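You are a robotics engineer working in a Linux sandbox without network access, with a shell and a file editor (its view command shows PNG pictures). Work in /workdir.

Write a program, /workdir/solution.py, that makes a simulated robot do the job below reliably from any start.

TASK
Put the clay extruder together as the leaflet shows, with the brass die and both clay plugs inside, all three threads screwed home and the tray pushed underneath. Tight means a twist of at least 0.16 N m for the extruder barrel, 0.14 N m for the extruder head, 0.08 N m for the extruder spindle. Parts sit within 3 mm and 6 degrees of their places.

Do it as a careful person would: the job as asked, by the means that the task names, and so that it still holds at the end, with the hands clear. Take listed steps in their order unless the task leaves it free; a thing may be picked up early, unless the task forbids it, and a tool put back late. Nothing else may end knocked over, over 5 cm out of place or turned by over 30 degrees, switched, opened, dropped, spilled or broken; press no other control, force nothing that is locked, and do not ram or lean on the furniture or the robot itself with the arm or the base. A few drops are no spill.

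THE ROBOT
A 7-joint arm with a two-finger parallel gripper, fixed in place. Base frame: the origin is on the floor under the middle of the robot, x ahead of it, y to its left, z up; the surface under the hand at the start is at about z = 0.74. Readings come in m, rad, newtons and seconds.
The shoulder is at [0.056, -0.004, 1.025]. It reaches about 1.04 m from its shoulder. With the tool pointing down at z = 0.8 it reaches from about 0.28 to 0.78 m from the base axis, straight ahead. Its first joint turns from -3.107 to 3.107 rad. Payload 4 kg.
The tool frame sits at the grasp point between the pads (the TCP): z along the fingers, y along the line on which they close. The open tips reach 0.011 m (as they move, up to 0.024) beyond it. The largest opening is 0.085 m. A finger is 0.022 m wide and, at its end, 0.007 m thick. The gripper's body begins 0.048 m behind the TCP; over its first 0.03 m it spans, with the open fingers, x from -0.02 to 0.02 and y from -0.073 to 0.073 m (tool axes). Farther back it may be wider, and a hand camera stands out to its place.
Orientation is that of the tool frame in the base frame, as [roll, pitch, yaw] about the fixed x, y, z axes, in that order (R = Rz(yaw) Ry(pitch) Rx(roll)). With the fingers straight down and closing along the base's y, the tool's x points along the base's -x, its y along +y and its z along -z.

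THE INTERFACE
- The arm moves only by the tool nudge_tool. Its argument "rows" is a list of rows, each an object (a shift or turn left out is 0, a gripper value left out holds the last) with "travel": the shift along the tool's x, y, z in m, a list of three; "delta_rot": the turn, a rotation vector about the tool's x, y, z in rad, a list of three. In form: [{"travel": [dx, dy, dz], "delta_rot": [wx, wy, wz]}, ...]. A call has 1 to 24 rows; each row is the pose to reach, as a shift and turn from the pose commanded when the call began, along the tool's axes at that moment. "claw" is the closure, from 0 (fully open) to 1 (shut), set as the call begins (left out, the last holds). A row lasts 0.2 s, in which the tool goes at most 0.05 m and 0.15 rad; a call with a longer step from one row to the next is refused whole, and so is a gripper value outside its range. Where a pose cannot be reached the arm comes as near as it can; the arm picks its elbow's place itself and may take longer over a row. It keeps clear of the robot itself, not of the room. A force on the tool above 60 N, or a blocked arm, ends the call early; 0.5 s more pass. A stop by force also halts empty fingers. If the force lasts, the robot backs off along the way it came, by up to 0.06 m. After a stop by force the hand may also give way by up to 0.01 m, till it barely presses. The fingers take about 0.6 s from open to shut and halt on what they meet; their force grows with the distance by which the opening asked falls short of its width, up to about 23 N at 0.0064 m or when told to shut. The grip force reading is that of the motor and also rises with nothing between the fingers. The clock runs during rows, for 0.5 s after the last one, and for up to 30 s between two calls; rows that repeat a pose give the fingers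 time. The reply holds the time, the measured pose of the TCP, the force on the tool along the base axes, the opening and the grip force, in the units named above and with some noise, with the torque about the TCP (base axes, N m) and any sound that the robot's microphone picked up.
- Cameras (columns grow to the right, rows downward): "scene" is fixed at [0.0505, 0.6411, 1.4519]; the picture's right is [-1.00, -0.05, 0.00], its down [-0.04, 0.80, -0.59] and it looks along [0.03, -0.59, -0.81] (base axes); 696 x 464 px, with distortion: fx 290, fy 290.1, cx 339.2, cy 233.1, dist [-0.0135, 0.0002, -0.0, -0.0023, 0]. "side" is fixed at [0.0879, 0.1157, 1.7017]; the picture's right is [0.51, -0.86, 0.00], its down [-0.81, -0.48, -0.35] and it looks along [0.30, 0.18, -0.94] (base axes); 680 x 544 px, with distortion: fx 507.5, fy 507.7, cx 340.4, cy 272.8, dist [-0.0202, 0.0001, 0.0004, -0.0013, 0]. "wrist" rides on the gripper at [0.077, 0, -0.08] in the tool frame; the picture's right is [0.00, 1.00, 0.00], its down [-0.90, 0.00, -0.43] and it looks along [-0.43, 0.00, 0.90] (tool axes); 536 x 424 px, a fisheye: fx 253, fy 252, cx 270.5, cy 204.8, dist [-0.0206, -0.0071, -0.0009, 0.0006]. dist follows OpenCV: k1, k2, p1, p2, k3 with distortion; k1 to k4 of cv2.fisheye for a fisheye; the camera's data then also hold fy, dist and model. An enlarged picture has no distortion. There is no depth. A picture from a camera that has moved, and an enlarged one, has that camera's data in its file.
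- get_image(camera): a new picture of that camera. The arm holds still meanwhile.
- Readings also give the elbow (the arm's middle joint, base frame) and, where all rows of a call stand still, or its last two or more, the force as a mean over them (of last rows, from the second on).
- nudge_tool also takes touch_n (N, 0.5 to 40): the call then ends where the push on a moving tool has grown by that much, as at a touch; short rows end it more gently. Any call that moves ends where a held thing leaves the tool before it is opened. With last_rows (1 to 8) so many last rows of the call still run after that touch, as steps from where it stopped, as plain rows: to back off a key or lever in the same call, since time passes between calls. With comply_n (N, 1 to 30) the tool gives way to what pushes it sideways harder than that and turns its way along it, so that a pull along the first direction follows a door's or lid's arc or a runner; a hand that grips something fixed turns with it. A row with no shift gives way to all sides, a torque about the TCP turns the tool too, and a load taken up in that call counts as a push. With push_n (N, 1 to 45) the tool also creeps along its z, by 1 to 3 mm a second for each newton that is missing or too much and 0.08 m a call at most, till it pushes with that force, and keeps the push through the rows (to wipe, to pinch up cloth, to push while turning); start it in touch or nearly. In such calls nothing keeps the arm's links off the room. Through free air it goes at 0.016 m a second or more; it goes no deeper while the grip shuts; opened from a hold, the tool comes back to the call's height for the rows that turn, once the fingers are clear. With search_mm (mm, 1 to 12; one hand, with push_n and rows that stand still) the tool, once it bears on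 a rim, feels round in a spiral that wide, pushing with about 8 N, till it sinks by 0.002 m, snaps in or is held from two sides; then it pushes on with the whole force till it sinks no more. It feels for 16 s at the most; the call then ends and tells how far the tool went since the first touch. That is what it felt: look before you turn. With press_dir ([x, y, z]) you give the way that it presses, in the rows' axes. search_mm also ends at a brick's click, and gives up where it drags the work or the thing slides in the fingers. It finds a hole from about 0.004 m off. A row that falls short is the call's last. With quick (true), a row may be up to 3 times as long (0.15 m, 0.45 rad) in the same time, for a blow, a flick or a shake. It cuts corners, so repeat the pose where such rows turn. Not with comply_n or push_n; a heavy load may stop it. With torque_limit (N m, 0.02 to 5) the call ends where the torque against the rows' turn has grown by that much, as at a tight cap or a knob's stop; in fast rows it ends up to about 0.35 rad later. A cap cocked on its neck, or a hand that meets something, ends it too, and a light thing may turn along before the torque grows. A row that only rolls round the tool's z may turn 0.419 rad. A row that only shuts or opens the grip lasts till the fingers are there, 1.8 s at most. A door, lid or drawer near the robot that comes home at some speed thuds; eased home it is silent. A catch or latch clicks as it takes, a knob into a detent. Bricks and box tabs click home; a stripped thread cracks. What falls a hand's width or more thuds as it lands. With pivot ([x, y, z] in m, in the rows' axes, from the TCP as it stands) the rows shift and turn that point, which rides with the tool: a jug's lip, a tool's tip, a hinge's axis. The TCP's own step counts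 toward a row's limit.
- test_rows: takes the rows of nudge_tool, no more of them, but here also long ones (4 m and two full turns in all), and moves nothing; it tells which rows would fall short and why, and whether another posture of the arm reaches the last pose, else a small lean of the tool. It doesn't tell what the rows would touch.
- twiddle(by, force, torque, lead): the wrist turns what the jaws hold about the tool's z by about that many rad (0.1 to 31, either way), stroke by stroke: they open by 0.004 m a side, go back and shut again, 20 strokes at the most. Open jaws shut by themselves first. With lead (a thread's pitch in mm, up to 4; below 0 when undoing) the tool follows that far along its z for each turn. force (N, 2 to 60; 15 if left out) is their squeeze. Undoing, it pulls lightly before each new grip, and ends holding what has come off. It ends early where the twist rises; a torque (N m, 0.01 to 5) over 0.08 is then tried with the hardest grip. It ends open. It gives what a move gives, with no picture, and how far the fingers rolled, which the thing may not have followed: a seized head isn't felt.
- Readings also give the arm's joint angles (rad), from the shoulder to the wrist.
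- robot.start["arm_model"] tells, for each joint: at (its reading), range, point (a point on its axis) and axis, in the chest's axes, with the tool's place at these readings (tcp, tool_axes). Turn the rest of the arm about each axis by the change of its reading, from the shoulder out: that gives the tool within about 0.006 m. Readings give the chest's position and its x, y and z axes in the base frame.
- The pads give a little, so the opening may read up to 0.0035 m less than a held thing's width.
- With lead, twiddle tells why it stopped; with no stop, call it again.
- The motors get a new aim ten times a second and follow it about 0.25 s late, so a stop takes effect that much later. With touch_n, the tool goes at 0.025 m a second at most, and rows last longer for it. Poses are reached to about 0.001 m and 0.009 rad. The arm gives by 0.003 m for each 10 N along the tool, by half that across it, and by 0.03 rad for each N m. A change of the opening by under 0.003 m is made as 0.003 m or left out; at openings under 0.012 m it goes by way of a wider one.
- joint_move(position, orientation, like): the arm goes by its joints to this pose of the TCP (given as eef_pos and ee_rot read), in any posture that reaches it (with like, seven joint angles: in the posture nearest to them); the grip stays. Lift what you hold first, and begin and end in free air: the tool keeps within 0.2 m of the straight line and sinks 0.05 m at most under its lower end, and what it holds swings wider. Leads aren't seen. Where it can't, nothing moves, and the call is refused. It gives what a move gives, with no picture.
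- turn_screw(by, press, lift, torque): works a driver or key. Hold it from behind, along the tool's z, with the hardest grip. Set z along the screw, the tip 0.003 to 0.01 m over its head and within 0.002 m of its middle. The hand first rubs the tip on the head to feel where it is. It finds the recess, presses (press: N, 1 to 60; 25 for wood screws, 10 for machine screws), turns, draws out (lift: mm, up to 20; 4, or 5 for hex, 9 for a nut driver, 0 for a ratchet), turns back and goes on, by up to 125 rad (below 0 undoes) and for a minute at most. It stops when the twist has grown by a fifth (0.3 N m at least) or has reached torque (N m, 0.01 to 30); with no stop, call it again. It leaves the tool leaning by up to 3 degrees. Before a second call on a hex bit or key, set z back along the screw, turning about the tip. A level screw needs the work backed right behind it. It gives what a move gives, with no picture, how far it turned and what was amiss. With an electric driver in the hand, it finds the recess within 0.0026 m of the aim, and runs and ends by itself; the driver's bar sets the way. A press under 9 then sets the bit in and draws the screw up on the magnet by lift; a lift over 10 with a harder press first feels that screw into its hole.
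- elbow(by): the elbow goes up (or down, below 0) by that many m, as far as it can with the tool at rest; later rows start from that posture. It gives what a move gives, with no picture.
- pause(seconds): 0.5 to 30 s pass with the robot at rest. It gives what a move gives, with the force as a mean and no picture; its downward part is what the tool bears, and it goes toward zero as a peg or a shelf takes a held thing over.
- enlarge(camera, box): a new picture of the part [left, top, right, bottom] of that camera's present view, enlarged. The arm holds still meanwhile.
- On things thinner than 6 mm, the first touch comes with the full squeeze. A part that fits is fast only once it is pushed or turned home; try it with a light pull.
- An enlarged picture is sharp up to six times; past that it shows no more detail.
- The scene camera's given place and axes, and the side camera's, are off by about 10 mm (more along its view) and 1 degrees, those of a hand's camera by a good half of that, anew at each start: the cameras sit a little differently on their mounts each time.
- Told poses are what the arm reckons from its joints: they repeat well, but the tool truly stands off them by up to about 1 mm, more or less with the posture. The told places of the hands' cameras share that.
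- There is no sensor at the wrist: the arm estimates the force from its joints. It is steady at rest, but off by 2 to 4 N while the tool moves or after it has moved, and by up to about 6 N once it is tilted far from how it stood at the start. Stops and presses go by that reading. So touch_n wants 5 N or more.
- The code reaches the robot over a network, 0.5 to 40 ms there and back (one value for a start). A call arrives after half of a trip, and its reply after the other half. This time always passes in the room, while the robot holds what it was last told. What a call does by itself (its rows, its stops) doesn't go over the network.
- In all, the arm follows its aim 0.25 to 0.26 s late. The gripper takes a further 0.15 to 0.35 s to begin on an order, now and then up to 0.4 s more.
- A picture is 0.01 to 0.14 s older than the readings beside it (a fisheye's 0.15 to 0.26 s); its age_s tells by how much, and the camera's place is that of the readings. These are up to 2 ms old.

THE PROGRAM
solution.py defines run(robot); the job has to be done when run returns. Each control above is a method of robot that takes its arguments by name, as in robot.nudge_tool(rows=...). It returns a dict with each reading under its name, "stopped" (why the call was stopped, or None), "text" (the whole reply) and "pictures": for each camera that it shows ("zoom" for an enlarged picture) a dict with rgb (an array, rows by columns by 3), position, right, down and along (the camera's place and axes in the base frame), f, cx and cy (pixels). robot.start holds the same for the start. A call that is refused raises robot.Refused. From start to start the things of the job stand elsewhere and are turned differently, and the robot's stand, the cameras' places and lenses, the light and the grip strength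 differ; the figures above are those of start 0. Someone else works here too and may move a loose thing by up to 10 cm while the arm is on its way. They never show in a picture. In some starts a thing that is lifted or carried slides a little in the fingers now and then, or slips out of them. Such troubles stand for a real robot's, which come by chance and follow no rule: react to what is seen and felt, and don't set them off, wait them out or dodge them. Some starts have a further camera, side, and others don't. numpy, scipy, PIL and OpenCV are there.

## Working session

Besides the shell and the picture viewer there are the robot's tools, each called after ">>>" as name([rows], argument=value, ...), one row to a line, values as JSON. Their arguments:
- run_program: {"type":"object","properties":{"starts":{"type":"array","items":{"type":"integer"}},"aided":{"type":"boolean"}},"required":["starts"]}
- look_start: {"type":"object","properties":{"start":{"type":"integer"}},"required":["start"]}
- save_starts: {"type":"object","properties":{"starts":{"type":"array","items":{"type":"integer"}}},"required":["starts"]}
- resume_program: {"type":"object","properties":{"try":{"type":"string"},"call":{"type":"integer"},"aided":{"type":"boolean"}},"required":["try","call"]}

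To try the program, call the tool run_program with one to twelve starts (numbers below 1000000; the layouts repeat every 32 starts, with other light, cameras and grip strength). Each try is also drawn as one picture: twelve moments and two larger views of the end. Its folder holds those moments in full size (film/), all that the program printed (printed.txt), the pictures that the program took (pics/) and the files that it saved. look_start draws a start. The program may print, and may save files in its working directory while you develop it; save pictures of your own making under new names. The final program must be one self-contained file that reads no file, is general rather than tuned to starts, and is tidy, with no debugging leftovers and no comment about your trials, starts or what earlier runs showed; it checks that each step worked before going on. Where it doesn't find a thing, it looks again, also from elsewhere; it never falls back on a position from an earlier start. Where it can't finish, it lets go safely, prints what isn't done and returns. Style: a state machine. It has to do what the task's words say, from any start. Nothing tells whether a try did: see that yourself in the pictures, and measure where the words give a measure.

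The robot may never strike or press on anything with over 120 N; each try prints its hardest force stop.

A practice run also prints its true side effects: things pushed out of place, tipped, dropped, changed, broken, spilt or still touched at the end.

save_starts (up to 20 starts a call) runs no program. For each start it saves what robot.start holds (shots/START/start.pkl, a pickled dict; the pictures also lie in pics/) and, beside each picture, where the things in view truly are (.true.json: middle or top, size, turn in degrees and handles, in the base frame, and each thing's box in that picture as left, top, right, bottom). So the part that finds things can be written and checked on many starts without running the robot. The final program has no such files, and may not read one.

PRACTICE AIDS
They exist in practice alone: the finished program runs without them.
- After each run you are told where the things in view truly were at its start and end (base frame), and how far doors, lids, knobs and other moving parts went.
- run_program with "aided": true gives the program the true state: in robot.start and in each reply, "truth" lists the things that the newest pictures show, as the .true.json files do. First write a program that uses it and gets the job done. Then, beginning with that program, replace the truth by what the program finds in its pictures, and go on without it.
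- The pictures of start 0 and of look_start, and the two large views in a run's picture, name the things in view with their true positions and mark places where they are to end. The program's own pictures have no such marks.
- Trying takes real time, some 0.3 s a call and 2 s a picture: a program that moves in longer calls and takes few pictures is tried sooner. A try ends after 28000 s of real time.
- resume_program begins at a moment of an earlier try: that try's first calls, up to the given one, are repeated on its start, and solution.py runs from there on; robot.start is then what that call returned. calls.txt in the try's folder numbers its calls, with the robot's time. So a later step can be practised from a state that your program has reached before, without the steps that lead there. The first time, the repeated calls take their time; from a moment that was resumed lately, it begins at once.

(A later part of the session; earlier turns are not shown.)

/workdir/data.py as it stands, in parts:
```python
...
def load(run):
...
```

```bash
cd /workdir && cat src/50_plan.py src/60_work.py dev/proxy.py dev/aid.py
```

```text
# ---------------------------------------------------------------- planning

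@dataclass
class Grip:
    hold: Pose          # the part in the tool's frame
    width: float
    cost: float = 0.0

    opening = property(lambda self: self.width + 16 * MM)
    lean = property(lambda self: angle_between(self.hold.z, -UP))


def pinch_grip(point, width, inset, lean, spin=0.0, offset=0.0):
    """The grip round a point of the part, with the camera toward the bearing spin."""
    tool = Pose.of(point, -UP, heading(spin)) @ pitched(lean)
    tool = backed(tool, fingertip(width) - inset).shifted(offset * np.sign(np.sin(2 * lean)) * tool.x)
    return Grip(tool.inverse(), width)


def grips(kind):
    return [replace(pinch_grip(UP * pinch.height * MM, pinch.width * MM, pinch.inset * MM,
                               lean * DEG, offset=pinch.offset * MM),
                    cost=0.3 * rank + 0.012 * (abs(lean) - abs(pinch.leans[0])) + 0.05 * (lean < 0))
            for rank, pinch in enumerate(kind.pinches) for lean in pinch.leans]


class Planner:
    LEAST_GAP = 2.5 * MM
    LEAST_SLACK = 0.06
    BACK = 0.06
    LIFT = 0.04
    STEP = np.array([0.035, 0.035, 0.06, 0.05, 0.1, 0.08, 0.15])

    def __init__(self, kinematics, scene):
        self.kinematics = kinematics
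        self.scene = scene

    def ease(self, room, stations):
        """How well the arm can take these (tool pose, opening) pairs: 0 for not at all, up to 2."""
        slack = min(self.kinematics.slack(self.kinematics.solve(tool)) for tool, _ in stations)
        if slack < self.LEAST_SLACK:
            return 0.0
        gap = np.inf
        for tool, opening in stations:
            gap = min(gap, room.gap(tool, opening))
            if gap < self.LEAST_GAP:
                return 0.0
        return 1.2 * np.tanh(gap / (10 * MM)) + 0.8 * np.tanh(slack / 0.4)

    def grasp_ease(self, room, tool, grip):
        """The ease of taking a part at this tool pose, or of leaving it there."""
        return self.ease(room, [(tool, grip.opening), (tool, grip.width),
                                (backed(tool, 0.025), grip.opening),
                                (backed(tool, self.BACK), grip.opening),
                                (tool.shifted(self.LIFT * UP), grip.width)])

    def best_spin(self, room, pose, grip, count=24):
        """The side from which the grip on a round part is easiest: (ease, tool pose)."""
        level = np.cross(pose.z, UP)
        if np.linalg.norm(level) > 0.05:
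            pose = Pose.of(pose.p, pose.z, level)
        tools = [pose @ spun(k * 2 * np.pi / count) @ grip.hold.inverse() for k in range(count)]
        rated = [(self.grasp_ease(room, tool, grip) * (1 - 0.8 * tool.y[2] ** 2), tool) for tool in tools]
        return max(rated, key=lambda entry: entry[0])

    def raised(self, pose, height):
        """Joint angles for the pose lifted to a height, drawn in or out as far as need be."""
        inward = -heading(bearing(pose.p - self.kinematics.base))
        for pull in (0, 0.03, -0.03, 0.06, -0.06, 0.1, -0.1, 0.16):
            joints = self.kinematics.solve(pose.at_height(max(height, pose.p[2])).shifted(pull * inward))
            if self.kinematics.slack(joints) > 0.02:
                return joints
        return None

    def route(self, start, joints, goal, clearance, keep_low=False):
        """Tool poses from start to goal, as low as they can be and still keep clear."""
        first, last = (self.kinematics.solve(pose) for pose in (start, goal))
        if self.kinematics.slack(last) < 0:
            raise Setback("a pose is out of reach")
        first = joints.copy() if first is None else first
        first[6] = joints[6] + wrap(first[6] - joints[6])
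        needed = min(0.018, clearance(start) - 2 * MM, clearance(goal) - 2 * MM)
        back = (start.p - goal.p) * [1, 1, 0]
        vias = [[]]
        if keep_low and np.linalg.norm(back) > 0.16:
            vias = [[goal.shifted(distance * unit(back))] for distance in (0.11, 0.15)] + vias
        for height in (0, *np.arange(min(start.p[2], goal.p[2]) + 0.02, 1.2, 0.025)):
            for via in vias:
                low = max(height, start.p[2])
                stops = [first, self.raised(start, height),
                         *(self.raised(pose.at_height(z), 0) for pose in via if low < goal.p[2]
                           for z in (low, goal.p[2])),
                         self.raised(goal, height), last]
                if any(stop is None for stop in stops):
                    continue
                path = np.vstack([np.linspace(a, b, int(np.abs((b - a) / self.STEP).max()) + 2)[1:]
                                  for a, b in zip(stops, stops[1:])])
                poses = [self.kinematics.chain(point)[0] for point in path]
                if all(clearance(pose) >= needed for pose in poses):
                    return [start] + poses[:-1] + [goal]
        raise Setback("no clear way for the arm")


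# ---------------------------------------------------------------- handling

class Handler:
    """Looks at, picks up and sets down things."""
    TOUCH = 7.0

    def __init__(self, robot):
        self.arm = Arm(robot)
        self.camera = Camera(self.arm)
        self.scene = Scene()
        self.planner = Planner(self.arm.kinematics, self.scene)
        self.held = None
        self.grip = None

    def travel(self, goal):
        room = self.scene.room(self.held)

        def clearance(tool):
            gap = room.gap(tool, self.arm.width)
            if self.held:
                gap = min(gap, room.load_gap(self.held.shape, tool @ self.grip.hold))
            return gap

        stopped = self.arm.sweep(self.planner.route(self.arm.pose, self.arm.joints, goal, clearance, bool(self.held)),
                                 step=0.025 if self.held else 0.04)
        if stopped:
            raise Setback(f"the arm was stopped on its way: {stopped}")
        self.arm.elbow_up()

    def viewpoint(self, point, distance, side, lean=0.0, slant=22 * DEG):
        """The tool pose that shows the point from a distance, the camera toward the bearing side."""
        tool = Pose.of(np.zeros(3), -UP, heading(side)) @ pitched(lean)
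        ahead = self.camera.mount.p + distance * np.array([-np.sin(slant), 0, np.cos(slant)])
        return tool.shifted(point - tool.R @ ahead)

    def refit(self, thing, view, reach=5 * MM, tilt=2.0):
        fit = fit_shape(thing.shape, view, [thing.pose], grid(reach), spread([4, 4, 1], [tilt, tilt, 5]))
        log('refit', thing.name, round(fit.support, 2), (fit.pose.p - thing.pose.p) * 1000, 'tilt', np.degrees(angle_between(fit.pose.z, UP)).round(1))
        return fit

    def take(self, thing, grip, tool):
        arm = self.arm
        arm.set_opening(grip.opening)
        self.travel(backed(tool, self.planner.BACK))
        fit = self.refit(thing, self.camera.close_up(thing.centre, 1.4 * thing.shape.size))
        tool = tool.shifted(fit.pose.outer(thing.shape.middle) - thing.centre)
        thing.pose = fit.pose
        arm.move(backed(tool, 0.035))
        if arm.move(tool, step=0.005, touch_n=self.TOUCH):
            raise Setback("the fingers met something")
        arm.set_opening(0)
        self.held, self.grip = thing, Grip(arm.pose.inverse() @ thing.pose, grip.width)
        arm.move(arm.pose.shifted(self.planner.LIFT * UP), step=0.015)

    def measure_hold(self):
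        thing, tool = self.held, self.arm.pose
        guess = tool @ self.grip.hold
        view = self.camera.close_up(guess.outer(thing.shape.middle), 1.3 * thing.shape.size)
        fit = fit_shape(thing.shape, view, [guess], grid(3 * MM, tool.x, tool.z),
                        spread([3, 1, 2], [1.5, 6, 1.5], tool.R))
        hold = tool.inverse() @ fit.pose
        log('hold', thing.name, round(fit.support, 2), (hold.p - self.grip.hold.p) * 1000, 'axis', hold.z, self.grip.hold.z)
        self.grip = Grip(hold, self.grip.width)
        return view


# ======================= development only =======================
import pickle, time, traceback
np.set_printoptions(precision=4, suppress=True, linewidth=200)
_t0 = time.time()
_log = open('log.txt', 'w')
def log(*a):
    print(*a, file=_log, flush=True)
class Proxy:
    def __init__(s, robot):
        s._r = robot; s.start = robot.start; s.Refused = robot.Refused; s.n = 0; s.shots = []; s.state = robot.start; s.truth = {}; s.tag = ''
        s._truth(robot.start)
    def _truth(s, r):
        for n in set(t['name'] for t in r.get('truth') or []):
            s.truth[n] = [t for t in r['truth'] if t['name'] == n]
    def T(s, n, i=0):
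        return [t for k, v in s.truth.items() if n in k for t in v][i]
    def __getattr__(s, name):
        def f(**kw):
            try: r = getattr(s._r, name)(**kw)
            except s.Refused as e:
                log('REFUSED', name, e); raise
            s.n += 1; s._truth(r)
            opt = {k: (round(v, 3) if isinstance(v, float) else v) for k, v in kw.items() if k not in ('rows', 'like', 'position', 'orientation')}
            if 'eef_pos' in r:
                s.state = r
                known = ('time_s', 'eef_pos', 'ee_rot', 'ft_force', 'moment', 'width', 'gripper_force', 'joint angles', 'elbow', 'chest', 'joints allow')
                extra = [l for l in r['text'].split('\n') if not l.startswith(known)]
                log('#%d %.1f/%d %s' % (s.n, r['time_s'], time.time() - _t0, name[:5]), len(kw.get('rows', [])), opt or '', np.round(np.array(r['eef_pos']) * 1000, 1), 'F', r['ft_force'], 'M', r['moment'], 'w%.1f g%.0f' % (r['width'] * 1000, r['gripper_force']), 'q', np.round(r['joint angles'], 2), ' | '.join(extra))
            elif r.get('pictures'):
                for k, pc in r['pictures'].items():
                    pc = dict(pc); pc['jpg'] = cv2.imencode('.jpg', pc.pop('rgb')[:, :, ::-1], [cv2.IMWRITE_JPEG_QUALITY, 97, cv2.IMWRITE_JPEG_SAMPLING_FACTOR, cv2.IMWRITE_JPEG_SAMPLING_FACTOR_444])[1].tobytes()
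                    s.shots.append(dict(n=s.n, tag=s.tag, kind=k, pic=pc, opt=opt, truth=r.get('truth'), state={k: v for k, v in s.state.items() if k not in ('pictures', 'truth')}))
                log('#%d pic %d' % (s.n, len(s.shots) - 1), s.tag, opt)
            else: log('#%d' % s.n, name, r['text'])
            return r
        return f
    def save(s):
        st = dict(s.start); st['pictures'] = {k: {a: b for a, b in v.items() if a != 'rgb'} for k, v in st.get('pictures', {}).items()}
        pickle.dump(dict(start=st, shots=s.shots), open('shots.pkl', 'wb'))
def run(robot):
    px = Proxy(robot)
    try: experiment(px)
    except Exception:
        log(traceback.format_exc()); print(traceback.format_exc()[-600:])
    finally: px.save()
def from_truth(px, H):
    names = {'stand': 'stand', 'brass': 'die', 'barrel': 'barrel', 'plug': 'plug', 'piston': 'piston', 'extruder head': 'head', 'spindle': 'spindle', 'tray': 'tray', 'star die': 'other die', 'ribbon die': 'other die'}
    H.scene.things.clear(); H.scene.boards.clear()
    for k, l in px.truth.items():
        for t in l:
            c = np.array(t['centre']); R = turn(UP * t['yaw'] * DEG)
            if 'board' in k: H.scene.boards.append(Pose(c, R))
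            for a, b in names.items():
                if a in k:
                    kind = KINDS[b]
                    H.scene.things.append(Thing(kind, Pose(c - R @ kind.shape.middle, R)))
                    H.scene.things[-1].truth = t
    for t in H.scene.all('spindle'):
        H.scene.things.append(Thing(KINDS['holder'], t.pose))
import io, base64, zlib
class _P(pickle.Pickler):
    def persistent_id(s, o):
        if isinstance(o, Proxy): return ('robot',)
        if isinstance(o, Kind): return ('kind', o.name)
        if isinstance(o, type) and globals().get(o.__name__) is o and o.__module__ == __name__: return ('cls', o.__name__)
    def reducer_override(s, o):
        if isinstance(o, np.ndarray) and o.ndim == 3 and o.size > 100000: return np.zeros, (o.shape, o.dtype)
        return NotImplemented
def ckpt(px, obj, name):
    _P(open('ck_%d_%s.pkl' % (px.n, name), 'wb'), 2).dump(obj); log('CKPT', name, px.n)
def restore(px):
    class U(pickle.Unpickler):
        def persistent_load(s, p): return px if p[0] == 'robot' else KINDS[p[1]] if p[0] == 'kind' else globals()[p[1]]
    return U(io.BytesIO(zlib.decompress(base64.b64decode(CK)))).load()
```

```bash
cd /workdir; cat dev/e7.py dev/e8.py data.py m6.py measure.py lg.sh; python3 lay2.py | head -70; nproc; free -g
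```

```text
def experiment(px):
    H=restore(px); arm=H.arm; cam=H.camera; K=arm.kinematics=Kinematics(pickle.loads(zlib.decompress(base64.b64decode(ST)))); sc=H.scene; PL=H.planner=Planner(K,sc)
    arm.call('pause',seconds=.5)
    stand=sc.all('stand')[0]; H.held=None
    def on(h): return stand.pose.shifted(UP*h*MM)
    def plan(thing,entry,maxlean):
        best=(0,); t=time.time()
        for grip in grips(thing.kind):
            if grip.lean>maxlean*DEG: continue
            a,tool=PL.best_spin(sc.room(thing),thing.pose,grip)
            if not a: continue
            b,_=PL.best_spin(sc.room(thing),on(entry),grip)
            log('lean',round(grip.lean/DEG),round(a,2),round(b,2))
            if min(a,b)>0 and 1+min(a,b)-grip.cost>best[0]: best=(1+min(a,b)-grip.cost,grip,tool)
        log('plan',time.time()-t,best[1].lean/DEG)
        return best[1:]
    def insert(entry,depth):
        thing=H.held; H.measure_hold()
        _,tool=PL.best_spin(sc.room(thing),on(entry),H.grip)
        H.travel(tool.shifted(0.03*UP))
        H.measure_hold()
        f=H.refit(sc.all('barrel')[0],cam.close_up(on(entry).p,0.1),tilt=0.3)
        now=arm.pose@H.grip.hold
        goal=Pose(on(entry).p+(f.pose.p-stand.pose.p)*[1,1,0],swing(now.z,UP)@now.R)@H.grip.hold.inverse()
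        arm.settle(goal.shifted(4*MM*UP))
        st=arm.move(arm.aim.shifted(-(4+depth)*MM*UP),step=0.002,touch_n=7)
        log('INSERT',thing.name,st,'foot',((arm.pose@H.grip.hold).p-stand.pose.p)*1000)
        cam.close_up(on(entry).p,0.1)
    def release():
        thing=H.held; thing.pose=arm.pose@H.grip.hold
        arm.set_opening(H.grip.opening); H.held=None
        arm.move(backed(arm.pose,0.06),step=0.02); cam.close_up(thing.centre,0.1)
        log('TRUTH',[ (t['name'],t['centre'],t['tilt'],t['foot_top_z']) for k,l in px.truth.items() for t in l if thing.name in k])
    def bore():
        H.travel(H.viewpoint(on(120).p,0.17,bearing(arm.pose.x),0,6*DEG)); cam.close_up(on(130).p,0.08)
    sc.all('plug')[0].pose=on(74); arm.set_opening(.05)
    px.tag='bore1'; bore()
    plug=sc.all('plug')[1]; c=np.array([0.449,0.557,0.759]); px.tag='plug'
    H.travel(H.viewpoint(c,0.22,bearing(c-K.base)-2)); v=cam.close_up(c,0.07); c=np.array(px.T('plug',-1)['centre']); log(px.truth['grey clay plug'])
    c=np.array([0.449,0.557,0.759])
    f=fit_shape(PLUG,v,resting_guesses(sc,PLUG,c,range(0,91,15)),grid(10*MM),spread([5,5,3],[8,8,8])); plug.pose=f.pose; log('plug',f.support,plug.centre,f.pose.z)
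    if plug.pose.z[2]<0: plug.pose=plug.pose@Pose(UP*.023,turn([np.pi,0,0]))
    sc.clutter=Pose(np.array([.652,.612,.74]),turn(UP*-41*DEG)).outer([[x,-.0965+h*.36,h] for x in np.arange(-.21,.211,.01) for h in np.arange(0,.27,.01)])
    sc.all('piston')[0].pose=sc.all('piston')[0].pose.shifted([0,-.005,0])
    for thing,depth,foot in ((plug,3,97),(sc.all('piston')[0],9,120),(sc.all('head')[0],14,134),(sc.all('spindle')[0],14,152)):
        px.tag=thing.name; entry=156 if thing.name=='spindle' else 142
        H.take(thing,*plan(thing,entry,61 if thing is plug else 1))
        insert(entry,depth)
        ckpt(px,H,thing.name)
        if thing.name in('head','spindle'):
            for k in range(4):
                arm.call('twiddle',by=20,lead=1.5,torque=0.22 if thing.name=='head' else .13); cam.close_up(on(entry).p,0.14); log('TRUTH',px.T('extruder '+thing.name))
                if 'stopped' in arm.text: break
        release(); thing.pose=on(foot); px.tag='bore'; bore()
    ckpt(px,H,'tray')
ST=b'eJxrYJkqwMIABrVTNHo4E4ty43PzU1JzpoC4TIklU2KnaLjvf253QF9/Rom7/eNnbh/DJAXd9/+4+LpVbkeQu/23h0ebQjeYuds/4bnTHvK53N3+16W6INGyLncHZg25s14L+VJ7WIsS89JTQUaBTDvAke8yUbNjgrsDlJEKFmWcfuz3peJr7g5QRiputfYL7++0mB3E4O7AYvc+7gRPCR61BxiA7vX4u8DdAcrAoRboyoL8zLwSmCvt1+0IBHnRnQEK3PcfyM90SbeQhThhzYPSb38V/7vvL0jyvfRx5R+4Ooj0oQzOK1MltN33bxePeCSZquNuf/Rx8PdzN8Uh0meXCs55UPrdff/RFl9Gq0mL3e2vyX960tdVBJG+Edz32TdLzH3/jHi2b1PcgAF/fbf+m7CrFyDSd0HOqN3vbr+iLdLry4cbQA25R69ZtEVCpe1r3k7MKAZKw3Sfznp+Ne28E9CTLIkVmcUwP8K9BmfYf0D2xFNHhegDUubu9s+Bdp9fdQ7Vj/tv37dOiZJZA7T90A/zLYtM3Pe/YipVdeNaBpF+DLK8uMnd/uGey1Gt7VPc7R8tZg1WEz8EkX4eN0+aYxaT+/6nc0BBqeS+f5dXj6jPjHiI9NOdPXUaKtxAu+sm/J+uUuK+P4h1D+PiPH2I00J9wEHjbp8m518Wf2MdwuWpPWzFOZkpqWBfdkJAag9zSXLBFEjo2JgJmrC8AoaO1kyDfbxv3e03VW/6dzQ3NrWHsyQ/Pyc+sSIVHkL7P8ACxu0DW++OXcfhNkOcAReFqdsPdQ/EEzBXwkTh5qWmlvbwJWekFpcoFOQXZ5Zk5ueBXdcAjwgps0evZZx1gSanTlnvz9uS2sMFUY/sPLi1GDGZihK/GOpSCUR/aqkeAPEPjBQ='
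def experiment(px):
    H=Handler(px); arm=H.arm; cam=H.camera; K=arm.kinematics; PL=H.planner; sc=H.scene
    arm.elbow_up(); az0=bearing(arm.pose.p-K.base); done=set()
    for k in range(3):
        az=az0+k*34*DEG; px.tag='survey'
        H.travel(H.viewpoint(K.base+0.57*heading(az)+UP*0.74,0.48,az,12*DEG,12*DEG)); cam.wide()
        for n,l in list(px.truth.items()):
            if any(w in n for w in('board','leaflet','shirt','cloth')): continue
            for t in l:
                c=np.array(t['centre']); d=wrap(bearing(c-K.base)-az)/DEG
                if tuple(c) not in done and (d<17 or k==2):
                    done.add(tuple(c)); px.tag=n+'|%.4f,%.4f,%.4f'%tuple(c); cam.close_up(c,max(t['size'])*1.5+.03)
    from_truth(px,H); stand=sc.all('stand')[0]; az=bearing(stand.pose.p-K.base)
    px.tag='cal'
    for d,dist in ((100,0.2),(35,0.26),(-35,0.2),(-100,0.26)):
        for lean in (0,10,20,30):
            P=H.viewpoint(stand.centre,dist,az+d*DEG); P=Pose(stand.centre,turn(lean*DEG*heading(az-np.pi/2)))@Pose(-stand.centre)@P
            if K.slack(K.solve(P))>.15: break
        H.travel(P); cam.close_up(stand.centre,0.21)
import pickle, cv2, numpy as np, types
from lib import *
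np.set_printoptions(precision=4, suppress=True, linewidth=200)
def load(run):
    D=pickle.load(open(f'runs/{run}/shots.pkl','rb'))
    cam=types.SimpleNamespace(); views=[]
    for s in D['shots']:
        pc=dict(s['pic']); pc['rgb']=cv2.imdecode(np.frombuffer(pc['jpg'],np.uint8),1)[:,:,::-1].copy()
        st=s['state']
        cam.arm=types.SimpleNamespace(pose=Pose(np.array(st['eef_pos']),Rotation.from_euler('xyz',st['ee_rot']).as_matrix()),width=st['width'])
        if not hasattr(cam,'lens'):
            cam.lens=pc; cam.told_mount=cam.mount=cam.arm.pose.inverse()@picture_pose(pc)
        v=View(cam,pc); v.tag=s['tag']; v.truth=s['truth']; v.n=s['n']; v.i=len(views); v.kind=s['kind']; v.opt=s.get('opt',{}); views.append(v)
    return D['start'],cam,views
def truth(start,views,name):
    for tr in [start.get('truth')]+[v.truth for v in views]:
        l=[t for t in tr or [] if name in t['name']]
        if l: return l

import os, lib
def calib(run,start,cam,views):
    fn='v/cal_%s.pkl'%run
    if run and os.path.exists(fn):
        cam.mount,S=pickle.load(open(fn,'rb')); return S
    t=truth(start,views,'stand')[0]
    S=calibrate(cam,[v for v in views if v.tag=='cal'][:4],np.array(t['centre'])+[.012,-.01,0])
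    if run: pickle.dump((cam.mount,S),open(fn,'wb'))
    return S
from measure import *; import time,sys
NAMES={'brass':'die','barrel':'barrel','plug':'plug','piston':'piston','extruder head':'head','spindle':'spindle','tray':'tray','star die':'other die','ribbon die':'other die'}
def kindof(n): return next((KINDS[b] for a,b in NAMES.items() if a in n),None)
def scene_of(start,views,S):
    sc=Scene(); sc.things.append(Thing(KINDS['stand'],S))
    for n in('die ware','extruder ware'):
        t=truth(start,views,n)
        if t: sc.boards.append(Pose(np.array(t[0]['centre']),turn(UP*t[0]['yaw']*DEG)))
    return sc
if __name__=='__main__':
  ims=[];labs=[]
  for s in (103,108,110,111,117,120):
    start,cam,views=load('012_start%d'%s); S=calib('012_%d'%s,start,cam,views); sc=scene_of(start,views,S); o=[]
    for v in views:
        if '|' not in v.tag: continue
        n,c=v.tag.split('|'); c=np.array(eval(c)); k=kindof(n)
        if k is None: continue
        t=[t for t in v.truth if t['name']==n and np.allclose(t['centre'],c,atol=.002)]
        if not t or not v.shows(c[None])[0]: continue
        t=t[0]; t0=time.time(); spot=c+[.004,-.003,.027 if k.name=='spindle' else 0]
        f=find_pose(sc,k,v,spot,.011); e=(f.pose.outer(k.shape.middle)-c)*1000; tilt=angle_between(f.pose.z,UP)/DEG
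        bad=np.linalg.norm(e)>3 or abs(tilt-t['tilt'])>5
        o.append('%s %.2f e%.1f T%d/%d%s'%(k.name[:5],f.support,np.linalg.norm(e),tilt,t['tilt'],' BAD' if bad else ''))
        if bad or f.support<.4: ims.append(draw(v,k.shape,f.pose,1)); labs.append('%d '%s+o[-1])
    print(s,' | '.join(o))
  if ims: mont(ims[:15],5,300,'v/a.png',labs)
from data import *; from mont import mont
from scipy.optimize import least_squares
def nudge(P,d): return Pose(P.p+d[:3],turn(d[3:6])@P.R)
def draw(v,shape,pose,scale=2,beside=(),crop=True):
    pts,px,nm=v.edges(shape,pose,beside); im=cv2.resize(v.rgb[:,:,::-1],None,fx=scale,fy=scale,interpolation=cv2.INTER_CUBIC)
    if len(px):
        off,w=v.nearest_edges(px,nm,2)
        for p,o,ww in zip(px,off,w):
            cv2.circle(im,tuple(np.round((p+.5)*scale-.5).astype(int)),2 if scale>1 else 1,(255,0,0) if abs(o)<1.5 and ww>.4 else (255,0,255),-1)
        if crop:
            c=((px.min(0)+px.max(0))/2*scale).astype(int); h=int((px.max(0)-px.min(0)).max()*scale/2)+20
            im=cv2.copyMakeBorder(im,h,h,h,h,0)[c[1]:c[1]+2*h,c[0]:c[0]+2*h].copy()
    return im
def measure(make,par,pose,views,cam,free,mount=False,reaches=(12,8,5,3,2,2,1.5,1.5),fixpose=(),slop=True):
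    """par: dict of dims; free: names"""
    par=dict(par); npose=6
    for v in views:
        if not hasattr(v,'dx'): v.dx=np.zeros(2)
    sh=make(par)
    for v in views:
        pts,px,nm=v.edges(sh,pose); g=np.stack(np.meshgrid(np.arange(-12,12.1,1),np.arange(-12,12.1,1)),-1).reshape(-1,1,2)
        q=px[None]+g; sl=np.linalg.norm(v.sample(q+nm*.5)-v.sample(q-nm*.5),axis=2); v.dx=g[np.argmax((sl/(sl+10)).sum(1)),0]
    for reach in reaches:
        shape=make(par); data=[]
        dsh=[make({**par,k:par[k]+1e-3}) for k in free]
        A=[];b=[];W=[];nv=len(views)
        for iv,v in enumerate(views):
            eye=pose.inner(v.eye.p); L=shape.outline(eye)
            keep=v.shows(pose.outer(L[:,:3]))&~shape.hides(L[:,:3],eye)
            pts=L[keep,:3]; px=v.pixels(pose.outer(pts)); al=unit(v.pixels(pose.outer(pts+1e-4*L[keep,3:]))-px); nm=al[:,::-1]*[1,-1]
            off,w=v.nearest_edges(px+v.dx,nm,reach); w=w*np.clip(1-(off/(1.5*reach))**2,0,1)**2
            J=[]
            for k in range(6):
                d=np.zeros(6); d[k]=1e-5; J.append(((v.pixels(nudge(pose,d).outer(pts))-px)*nm).sum(1)/1e-5*1e-3*(1 if k<3 else 17.45))
            m0=cam.mount
            for k in range(6):
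                d=np.zeros(6); d[k]=1e-5; cam.mount=nudge(m0,d); J.append(((v.pixels(pose.outer(pts))-px)*nm).sum(1)/1e-5*1e-3*(1 if k<3 else 17.45)); cam.mount=m0
            for s2 in dsh:
                L2=s2.outline(eye)
                J.append(((v.pixels(pose.outer(L2[keep,:3]))-px)*nm).sum(1)/1e-3 if len(L2)==len(L) else 0*off)
            S=np.zeros((len(off),2*nv)); S[:,2*iv:2*iv+2]=nm
            A.append(np.hstack([np.array(J).T,S])); b.append(off); W.append(w)
        A=np.vstack(A);b=np.concatenate(b);W=np.concatenate(W)
        pr=np.r_[[1e-3]*6,[1e-2 if mount else 1e9]*6,[0.3]*len(free),[1 if slop else 1e9]*(2*nv)]
        for k in fixpose: pr[k]=1e9
        x0=np.r_[np.zeros(12+len(free)),np.concatenate([v.dx for v in views])]
        x=np.linalg.solve(A.T@(A*W[:,None])+np.diag(pr),A.T@(W*b)-pr*x0*(1 if slop else 0))
        sc=np.r_[[1e-3]*3,[DEG]*3]
        pose=nudge(pose,x[:6]*sc); cam.mount=nudge(cam.mount,x[6:12]*sc)
        for k,d in zip(free,x[12:]): par[k]+=d
        for iv,v in enumerate(views): v.dx=v.dx+x[12+len(free)+2*iv:][:2]
    print('rms',np.sqrt((W*b*b).sum()/W.sum()).round(2),'support',W.mean().round(2),'pose',pose.p,np.degrees(bearing(pose.x)).round(1),'z',pose.z)
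    print({k:round(float(par[k]),2) for k in par}); print('dx',np.round([v.dx for v in views],1).ravel())
    return par,pose,make(par)
class Moved:
    pass
#!/bin/bash
# lg.sh run [from-regex]: compact log
f=$(ls -d runs/$1*)/log.txt
sed -n "/${2:-.}/,\$p" $f | grep -v ' pic \|^lean' | sed 's/ q \[[^]]*\]//; s/ M \[[^]]*\]//; s/mean force: \[[^]]*\]//; s/; the commanded pose.*//; s/the force on the tool changed by as much as was asked/TOUCH/; s/out of reach, approached as far as the arm can/OOR/; s/  */ /g' | cut -c1-${3:-220}
0 3 die r0.53 a79 | stand r0.54 a47 y-47 | bar r0.35 a43 T95 y157 | head r0.48 a11 | pis r0.54 a59 | spi r0.53 a26 | plug r0.38 a72 | plug r0.59 a77 | tray r0.61 a15
1 3 die r0.56 a45 T16 | stand r0.60 a32 y-40 | bar r0.48 a22 T95 y-68 | head r0.61 a4 | pis r0.45 a33 | spi r0.65 a15 | plug r0.70 a55 | plug r0.57 a60 | tray r0.74 a7
2 3 die r0.49 a54 | stand r0.64 a41 y-42 | bar r0.60 a9 T95 y117 | head r0.45 a35 | pis r0.55 a80 | spi r0.66 a24 | plug r0.69 a52 | plug r0.66 a68 | tray r0.74 a16
3 3 die r0.65 a74 | stand r0.54 a43 y-54 | bar r0.57 a32 T95 y127 | head r0.41 a34 | pis r0.42 a47 | spi r0.56 a21 | plug r0.69 a58 | plug r0.57 a72 | tray r0.65 a12
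4 3 die r0.63 a63 | stand r0.64 a49 y-76 | bar r0.72 a42 T95 y-45 | head r0.60 a9 | pis r0.52 a79 | spi r0.64 a28 | plug r0.45 a48 | plug r0.67 a71 | tray r0.72 a19
5 3 die r0.60 a80 | stand r0.55 a41 y-42 | bar r0.49 a18 T95 y-14 | head r0.68 a36 | pis r0.48 a74 | spi r0.56 a21 | plug r0.64 a69 | plug r0.56 a72 | tray r0.66 a12
6 3 die r0.70 a67 | stand r0.60 a44 y-40 | bar r0.63 a34 T95 y134 | head r0.77 a20 | pis r0.49 a43 | spi r0.60 a22 | plug r0.68 a61 | plug r0.61 a69 | tray r0.69 a13
7 3 die r0.63 a65 | stand r0.53 a44 y-49 | bar r0.73 a24 T106 y42 | head r0.49 a26 T20 | pis r0.41 a47 | spi r0.57 a21 | plug r0.66 a50 | plug r0.56 a72 | tray r0.66 a11
8 3 die r0.63 a65 | stand r0.53 a53 y-65 | bar r0.41 a6 T95 y169 | head r0.29 a38 | leaf r0.78 a51 y-42 | pis r0.65 a72 | spi r0.47 a29 | plug r0.51 a81 | plug r0.57 a83 | tray r0.55 a17
9 3 die r0.56 a62 | stand r0.60 a43 y-42 | bar r0.77 a10 T83 y-57 | head r0.48 a36 | pis r0.65 a75 | spi r0.61 a23 | plug r0.71 a41 | plug r0.61 a71 | tray r0.69 a14
10 3 die r0.49 a63 | stand r0.60 a48 y-32 | bar r0.58 a10 T95 y93 | head r0.70 a28 | pis r0.69 a71 | spi r0.59 a27 | plug r0.42 a50 | plug r0.64 a74 | tray r0.68 a17
11 3 die r0.33 a35 | stand r0.55 a36 y-63 | bar r0.52 a-1 T95 y-11 | head r0.45 a14 | pis r0.40 a40 | spi r0.58 a15 | plug r0.55 a55 | plug r0.56 a68 | tray r0.69 a8
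12 3 die r0.39 a72 T29 | stand r0.56 a39 y-51 | bar r0.52 a10 T95 y87 | head r0.62 a-7 T19 | pis r0.49 a56 | spi r0.58 a16 | plug r0.60 a62 | plug r0.54 a65 | tray r0.69 a8
13 3 die r0.45 a37 | stand r0.62 a38 y-44 | bar r0.69 a30 T95 y117 | head r0.58 a7 | pis r0.41 a48 | spi r0.63 a18 | plug r0.71 a52 | plug r0.58 a64 | tray r0.72 a10
14 3 die r0.81 a61 | stand r0.65 a53 y-48 | bar r0.43 a45 T95 y-118 | head r0.66 a41 T15 | pis r0.47 a65 | spi r0.63 a33 | plug r0.76 a72 | plug r0.69 a75 | tray r0.70 a23
15 3 die r0.67 a51 T35 | stand r0.65 a38 y-33 | bar r0.75 a24 T95 y101 | head r0.60 a12 | pis r0.65 a72 | spi r0.67 a20 | plug r0.44 a36 | plug r0.65 a64 | tray r0.77 a12
16 3 die r0.43 a56 | stand r0.62 a51 y-48 | bar r0.42 a48 T95 y114 | head r0.71 a32 | pis r0.60 a65 | spi r0.56 a31 | plug r0.59 a91 T28 | plug r0.67 a78 | tray r0.64 a21
17 3 die r0.59 a67 | stand r0.56 a48 y-56 | bar r0.43 a39 T95 y114 | head r0.41 a9 T19 | pis r0.68 a69 | spi r0.54 a25 | plug r0.38 a73 | plug r0.59 a77 | tray r0.63 a15
18 3 die r0.44 a56 | stand r0.52 a41 y-40 | bar r0.57 a22 T95 y-115 | head r0.46 a3 | pis r0.37 a53 | spi r0.50 a19 | plug r0.54 a60 | plug r0.51 a74 | tray r0.61 a9
19 3 die r0.68 a66 | stand r0.62 a42 y-49 | bar r0.56 a2 T95 y127 | head r0.51 a23 | pis r0.41 a37 | spi r0.60 a23 | plug r0.53 a72 | plug r0.60 a69 | tray r0.70 a14
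20 3 die r0.72 a47 | stand r0.61 a39 y-41 | bar r0.64 a30 T95 y116 | head r0.57 a6 | pis r0.65 a60 | spi r0.63 a18 | plug r0.52 a52 T28 | plug r0.59 a66 | tray r0.73 a10
21 3 die r0.53 a65 T17 | stand r0.72 a43 y-48 | bar r0.66 a16 T95 y-62 | head r0.63 a26 | pis r0.50 a42 | spi r0.70 a26 | plug r0.57 a52 | plug r0.70 a65 | tray r0.78 a18
22 3 die r0.50 a45 | stand r0.63 a37 y-27 | bar r0.78 a15 T95 y134 | head r0.46 a29 | pis r0.69 a66 | spi r0.62 a17 | plug r0.68 a50 T27 | plug r0.59 a65 | tray r0.72 a9
23 3 die r0.42 a24 | stand r0.58 a30 y-33 | bar r0.59 a0 T95 y-145 | head r0.73 a-3 T15 | pis r0.60 a60 | spi r0.59 a12 | plug r0.63 a43 | plug r0.52 a63 | tray r0.70 a4
24 3 die r0.51 a75 T37 | stand r0.67 a52 y-42 | bar r0.46 a49 T95 y102 | head r0.68 a13 T17 | pis r0.49 a61 | spi r0.63 a33 | plug r0.77 a72 | plug r0.68 a74 | tray r0.70 a22
25 3 die r0.45 a73 | stand r0.61 a37 y-34 | bar r0.46 a15 T95 y-72 | head r0.68 a19 | pis r0.69 a52 | spi r0.61 a18 | plug r0.61 a53 | plug r0.59 a63 | tray r0.71 a10
26 3 die r0.72 a69 | stand r0.59 a46 y-30 | bar r0.49 a44 T95 y-98 | head r0.51 a7 | pis r0.73 a59 | spi r0.58 a26 | plug r0.44 a51 | plug r0.64 a73 | tray r0.66 a17
27 3 die r0.33 a63 T17 | stand r0.53 a41 y-70 | bar r0.38 a21 T84 y157 | head r0.48 a4 | pis r0.42 a90 | spi r0.52 a18 | plug r0.52 a81 | plug r0.52 a74 | tray r0.62 a9
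28 3 die r0.36 a32 | stand r0.58 a38 y-47 | bar r0.44 a27 T95 y58 | head r0.56 a23 T19 | pis r0.68 a60 | spi r0.57 a15 | plug r0.45 a48 | plug r0.56 a68 | tray r0.68 a7
29 3 die r0.42 a51 | stand r0.59 a39 y-45 | bar r0.79 a35 T95 y-98 | head r0.60 a-3 T22 | pis r0.60 a71 | spi r0.62 a19 | plug r0.73 a58 | plug r0.60 a66 | tray r0.71 a11
30 3 die r0.56 a78 | stand r0.65 a48 y-48 | bar r0.51 a24 T95 y-70 | head r0.71 a36 T23 | pis r0.58 a62 T35 | spi r0.63 a29 | plug r0.44 a51 | plug r0.67 a73 | tray r0.71 a19
31 3 die r0.77 a62 | stand r0.64 a47 y-33 | bar r0.64 a11 T96 y-56 | head r0.57 a7 | pis r0.50 a65 T38 | spi r0.62 a28 | plug r0.69 a58 | plug r0.69 a72 | tray r0.71 a19
2
               total        used        free      shared  buff/cache   available
Mem:               3           0           3           0           0           3
Swap:              0           0           0
```

View /workdir/start0/pics/000_scene.png

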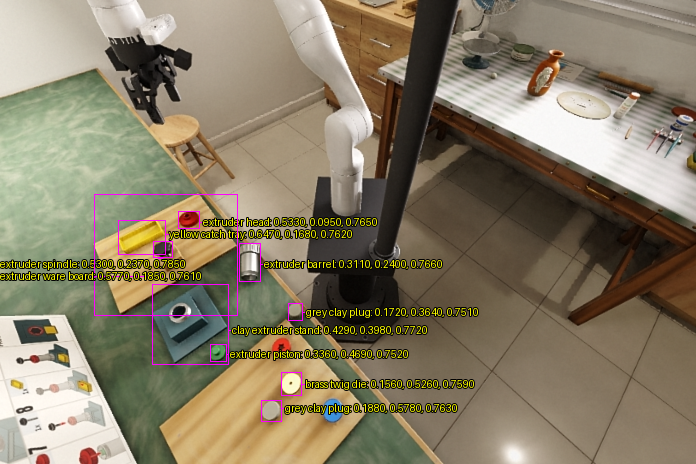

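View /workdir/v/a.png

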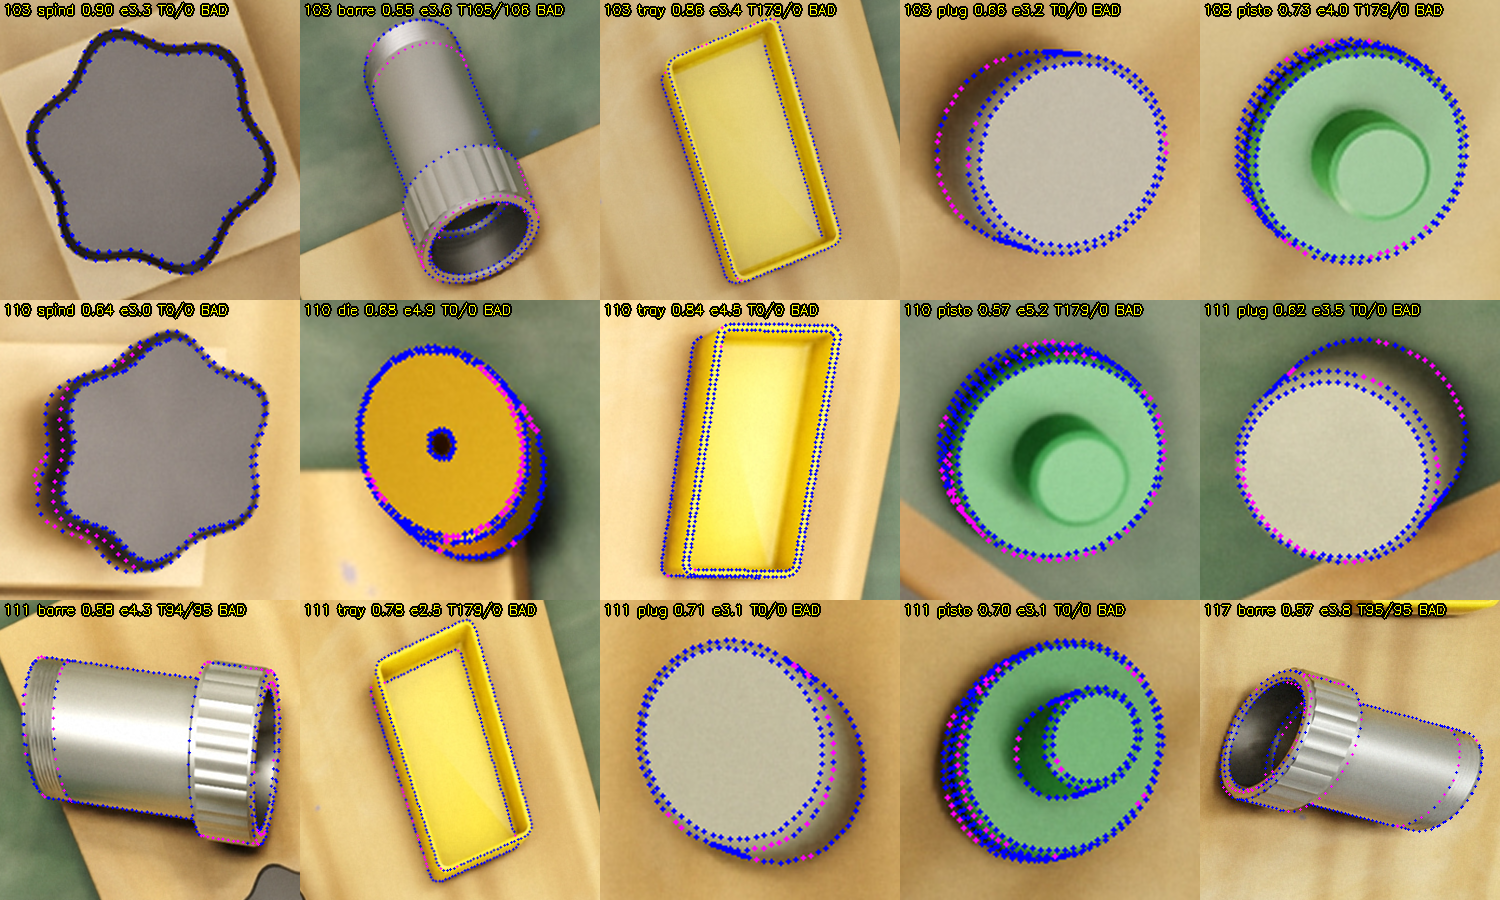

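```bash
cd /workdir && cat mont.py && cat > t1.py <<'E'
from measure import *
ims=[];labs=[]
for s in (103,108,110,120):
    start,cam,views=load('012_start%d'%s)
    for v in views:
        if v.tag=='survey': ims.append(v.rgb[:,:,::-1]); labs.append(str(s))
im=np.vstack([np.hstack(ims[k:k+3]) for k in range(0,12,3)])
cv2.imwrite('v/a.png',im); print(im.shape)
E
python3 t1.py
```

```text
import sys, cv2, numpy as np
def mont(files, cols, w, out, labels=None):
    ims=[]
    for i,f in enumerate(files):
        im = cv2.imread(f) if isinstance(f,str) else f
        h=int(im.shape[0]*w/im.shape[1])
        im=cv2.resize(im,(w,h),interpolation=cv2.INTER_AREA if w<im.shape[1] else cv2.INTER_CUBIC)
        lab = labels[i] if labels else (f[-28:] if isinstance(f,str) else str(i))
        cv2.putText(im,lab,(3,14),0,0.45,(0,0,0),3); cv2.putText(im,lab,(3,14),0,0.45,(0,255,255),1)
        ims.append(im)
    H=max(i.shape[0] for i in ims)
    rows=(len(ims)+cols-1)//cols
    M=np.zeros((rows*H,cols*w,3),np.uint8)
    for i,im in enumerate(ims):
        M[i//cols*H:i//cols*H+im.shape[0], i%cols*w:(i%cols+1)*w]=im
    cv2.imwrite(out,M)
if __name__=='__main__':
    mont(sys.argv[4:], int(sys.argv[2]), int(sys.argv[3]), sys.argv[1])
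(1696, 1608, 3)
```

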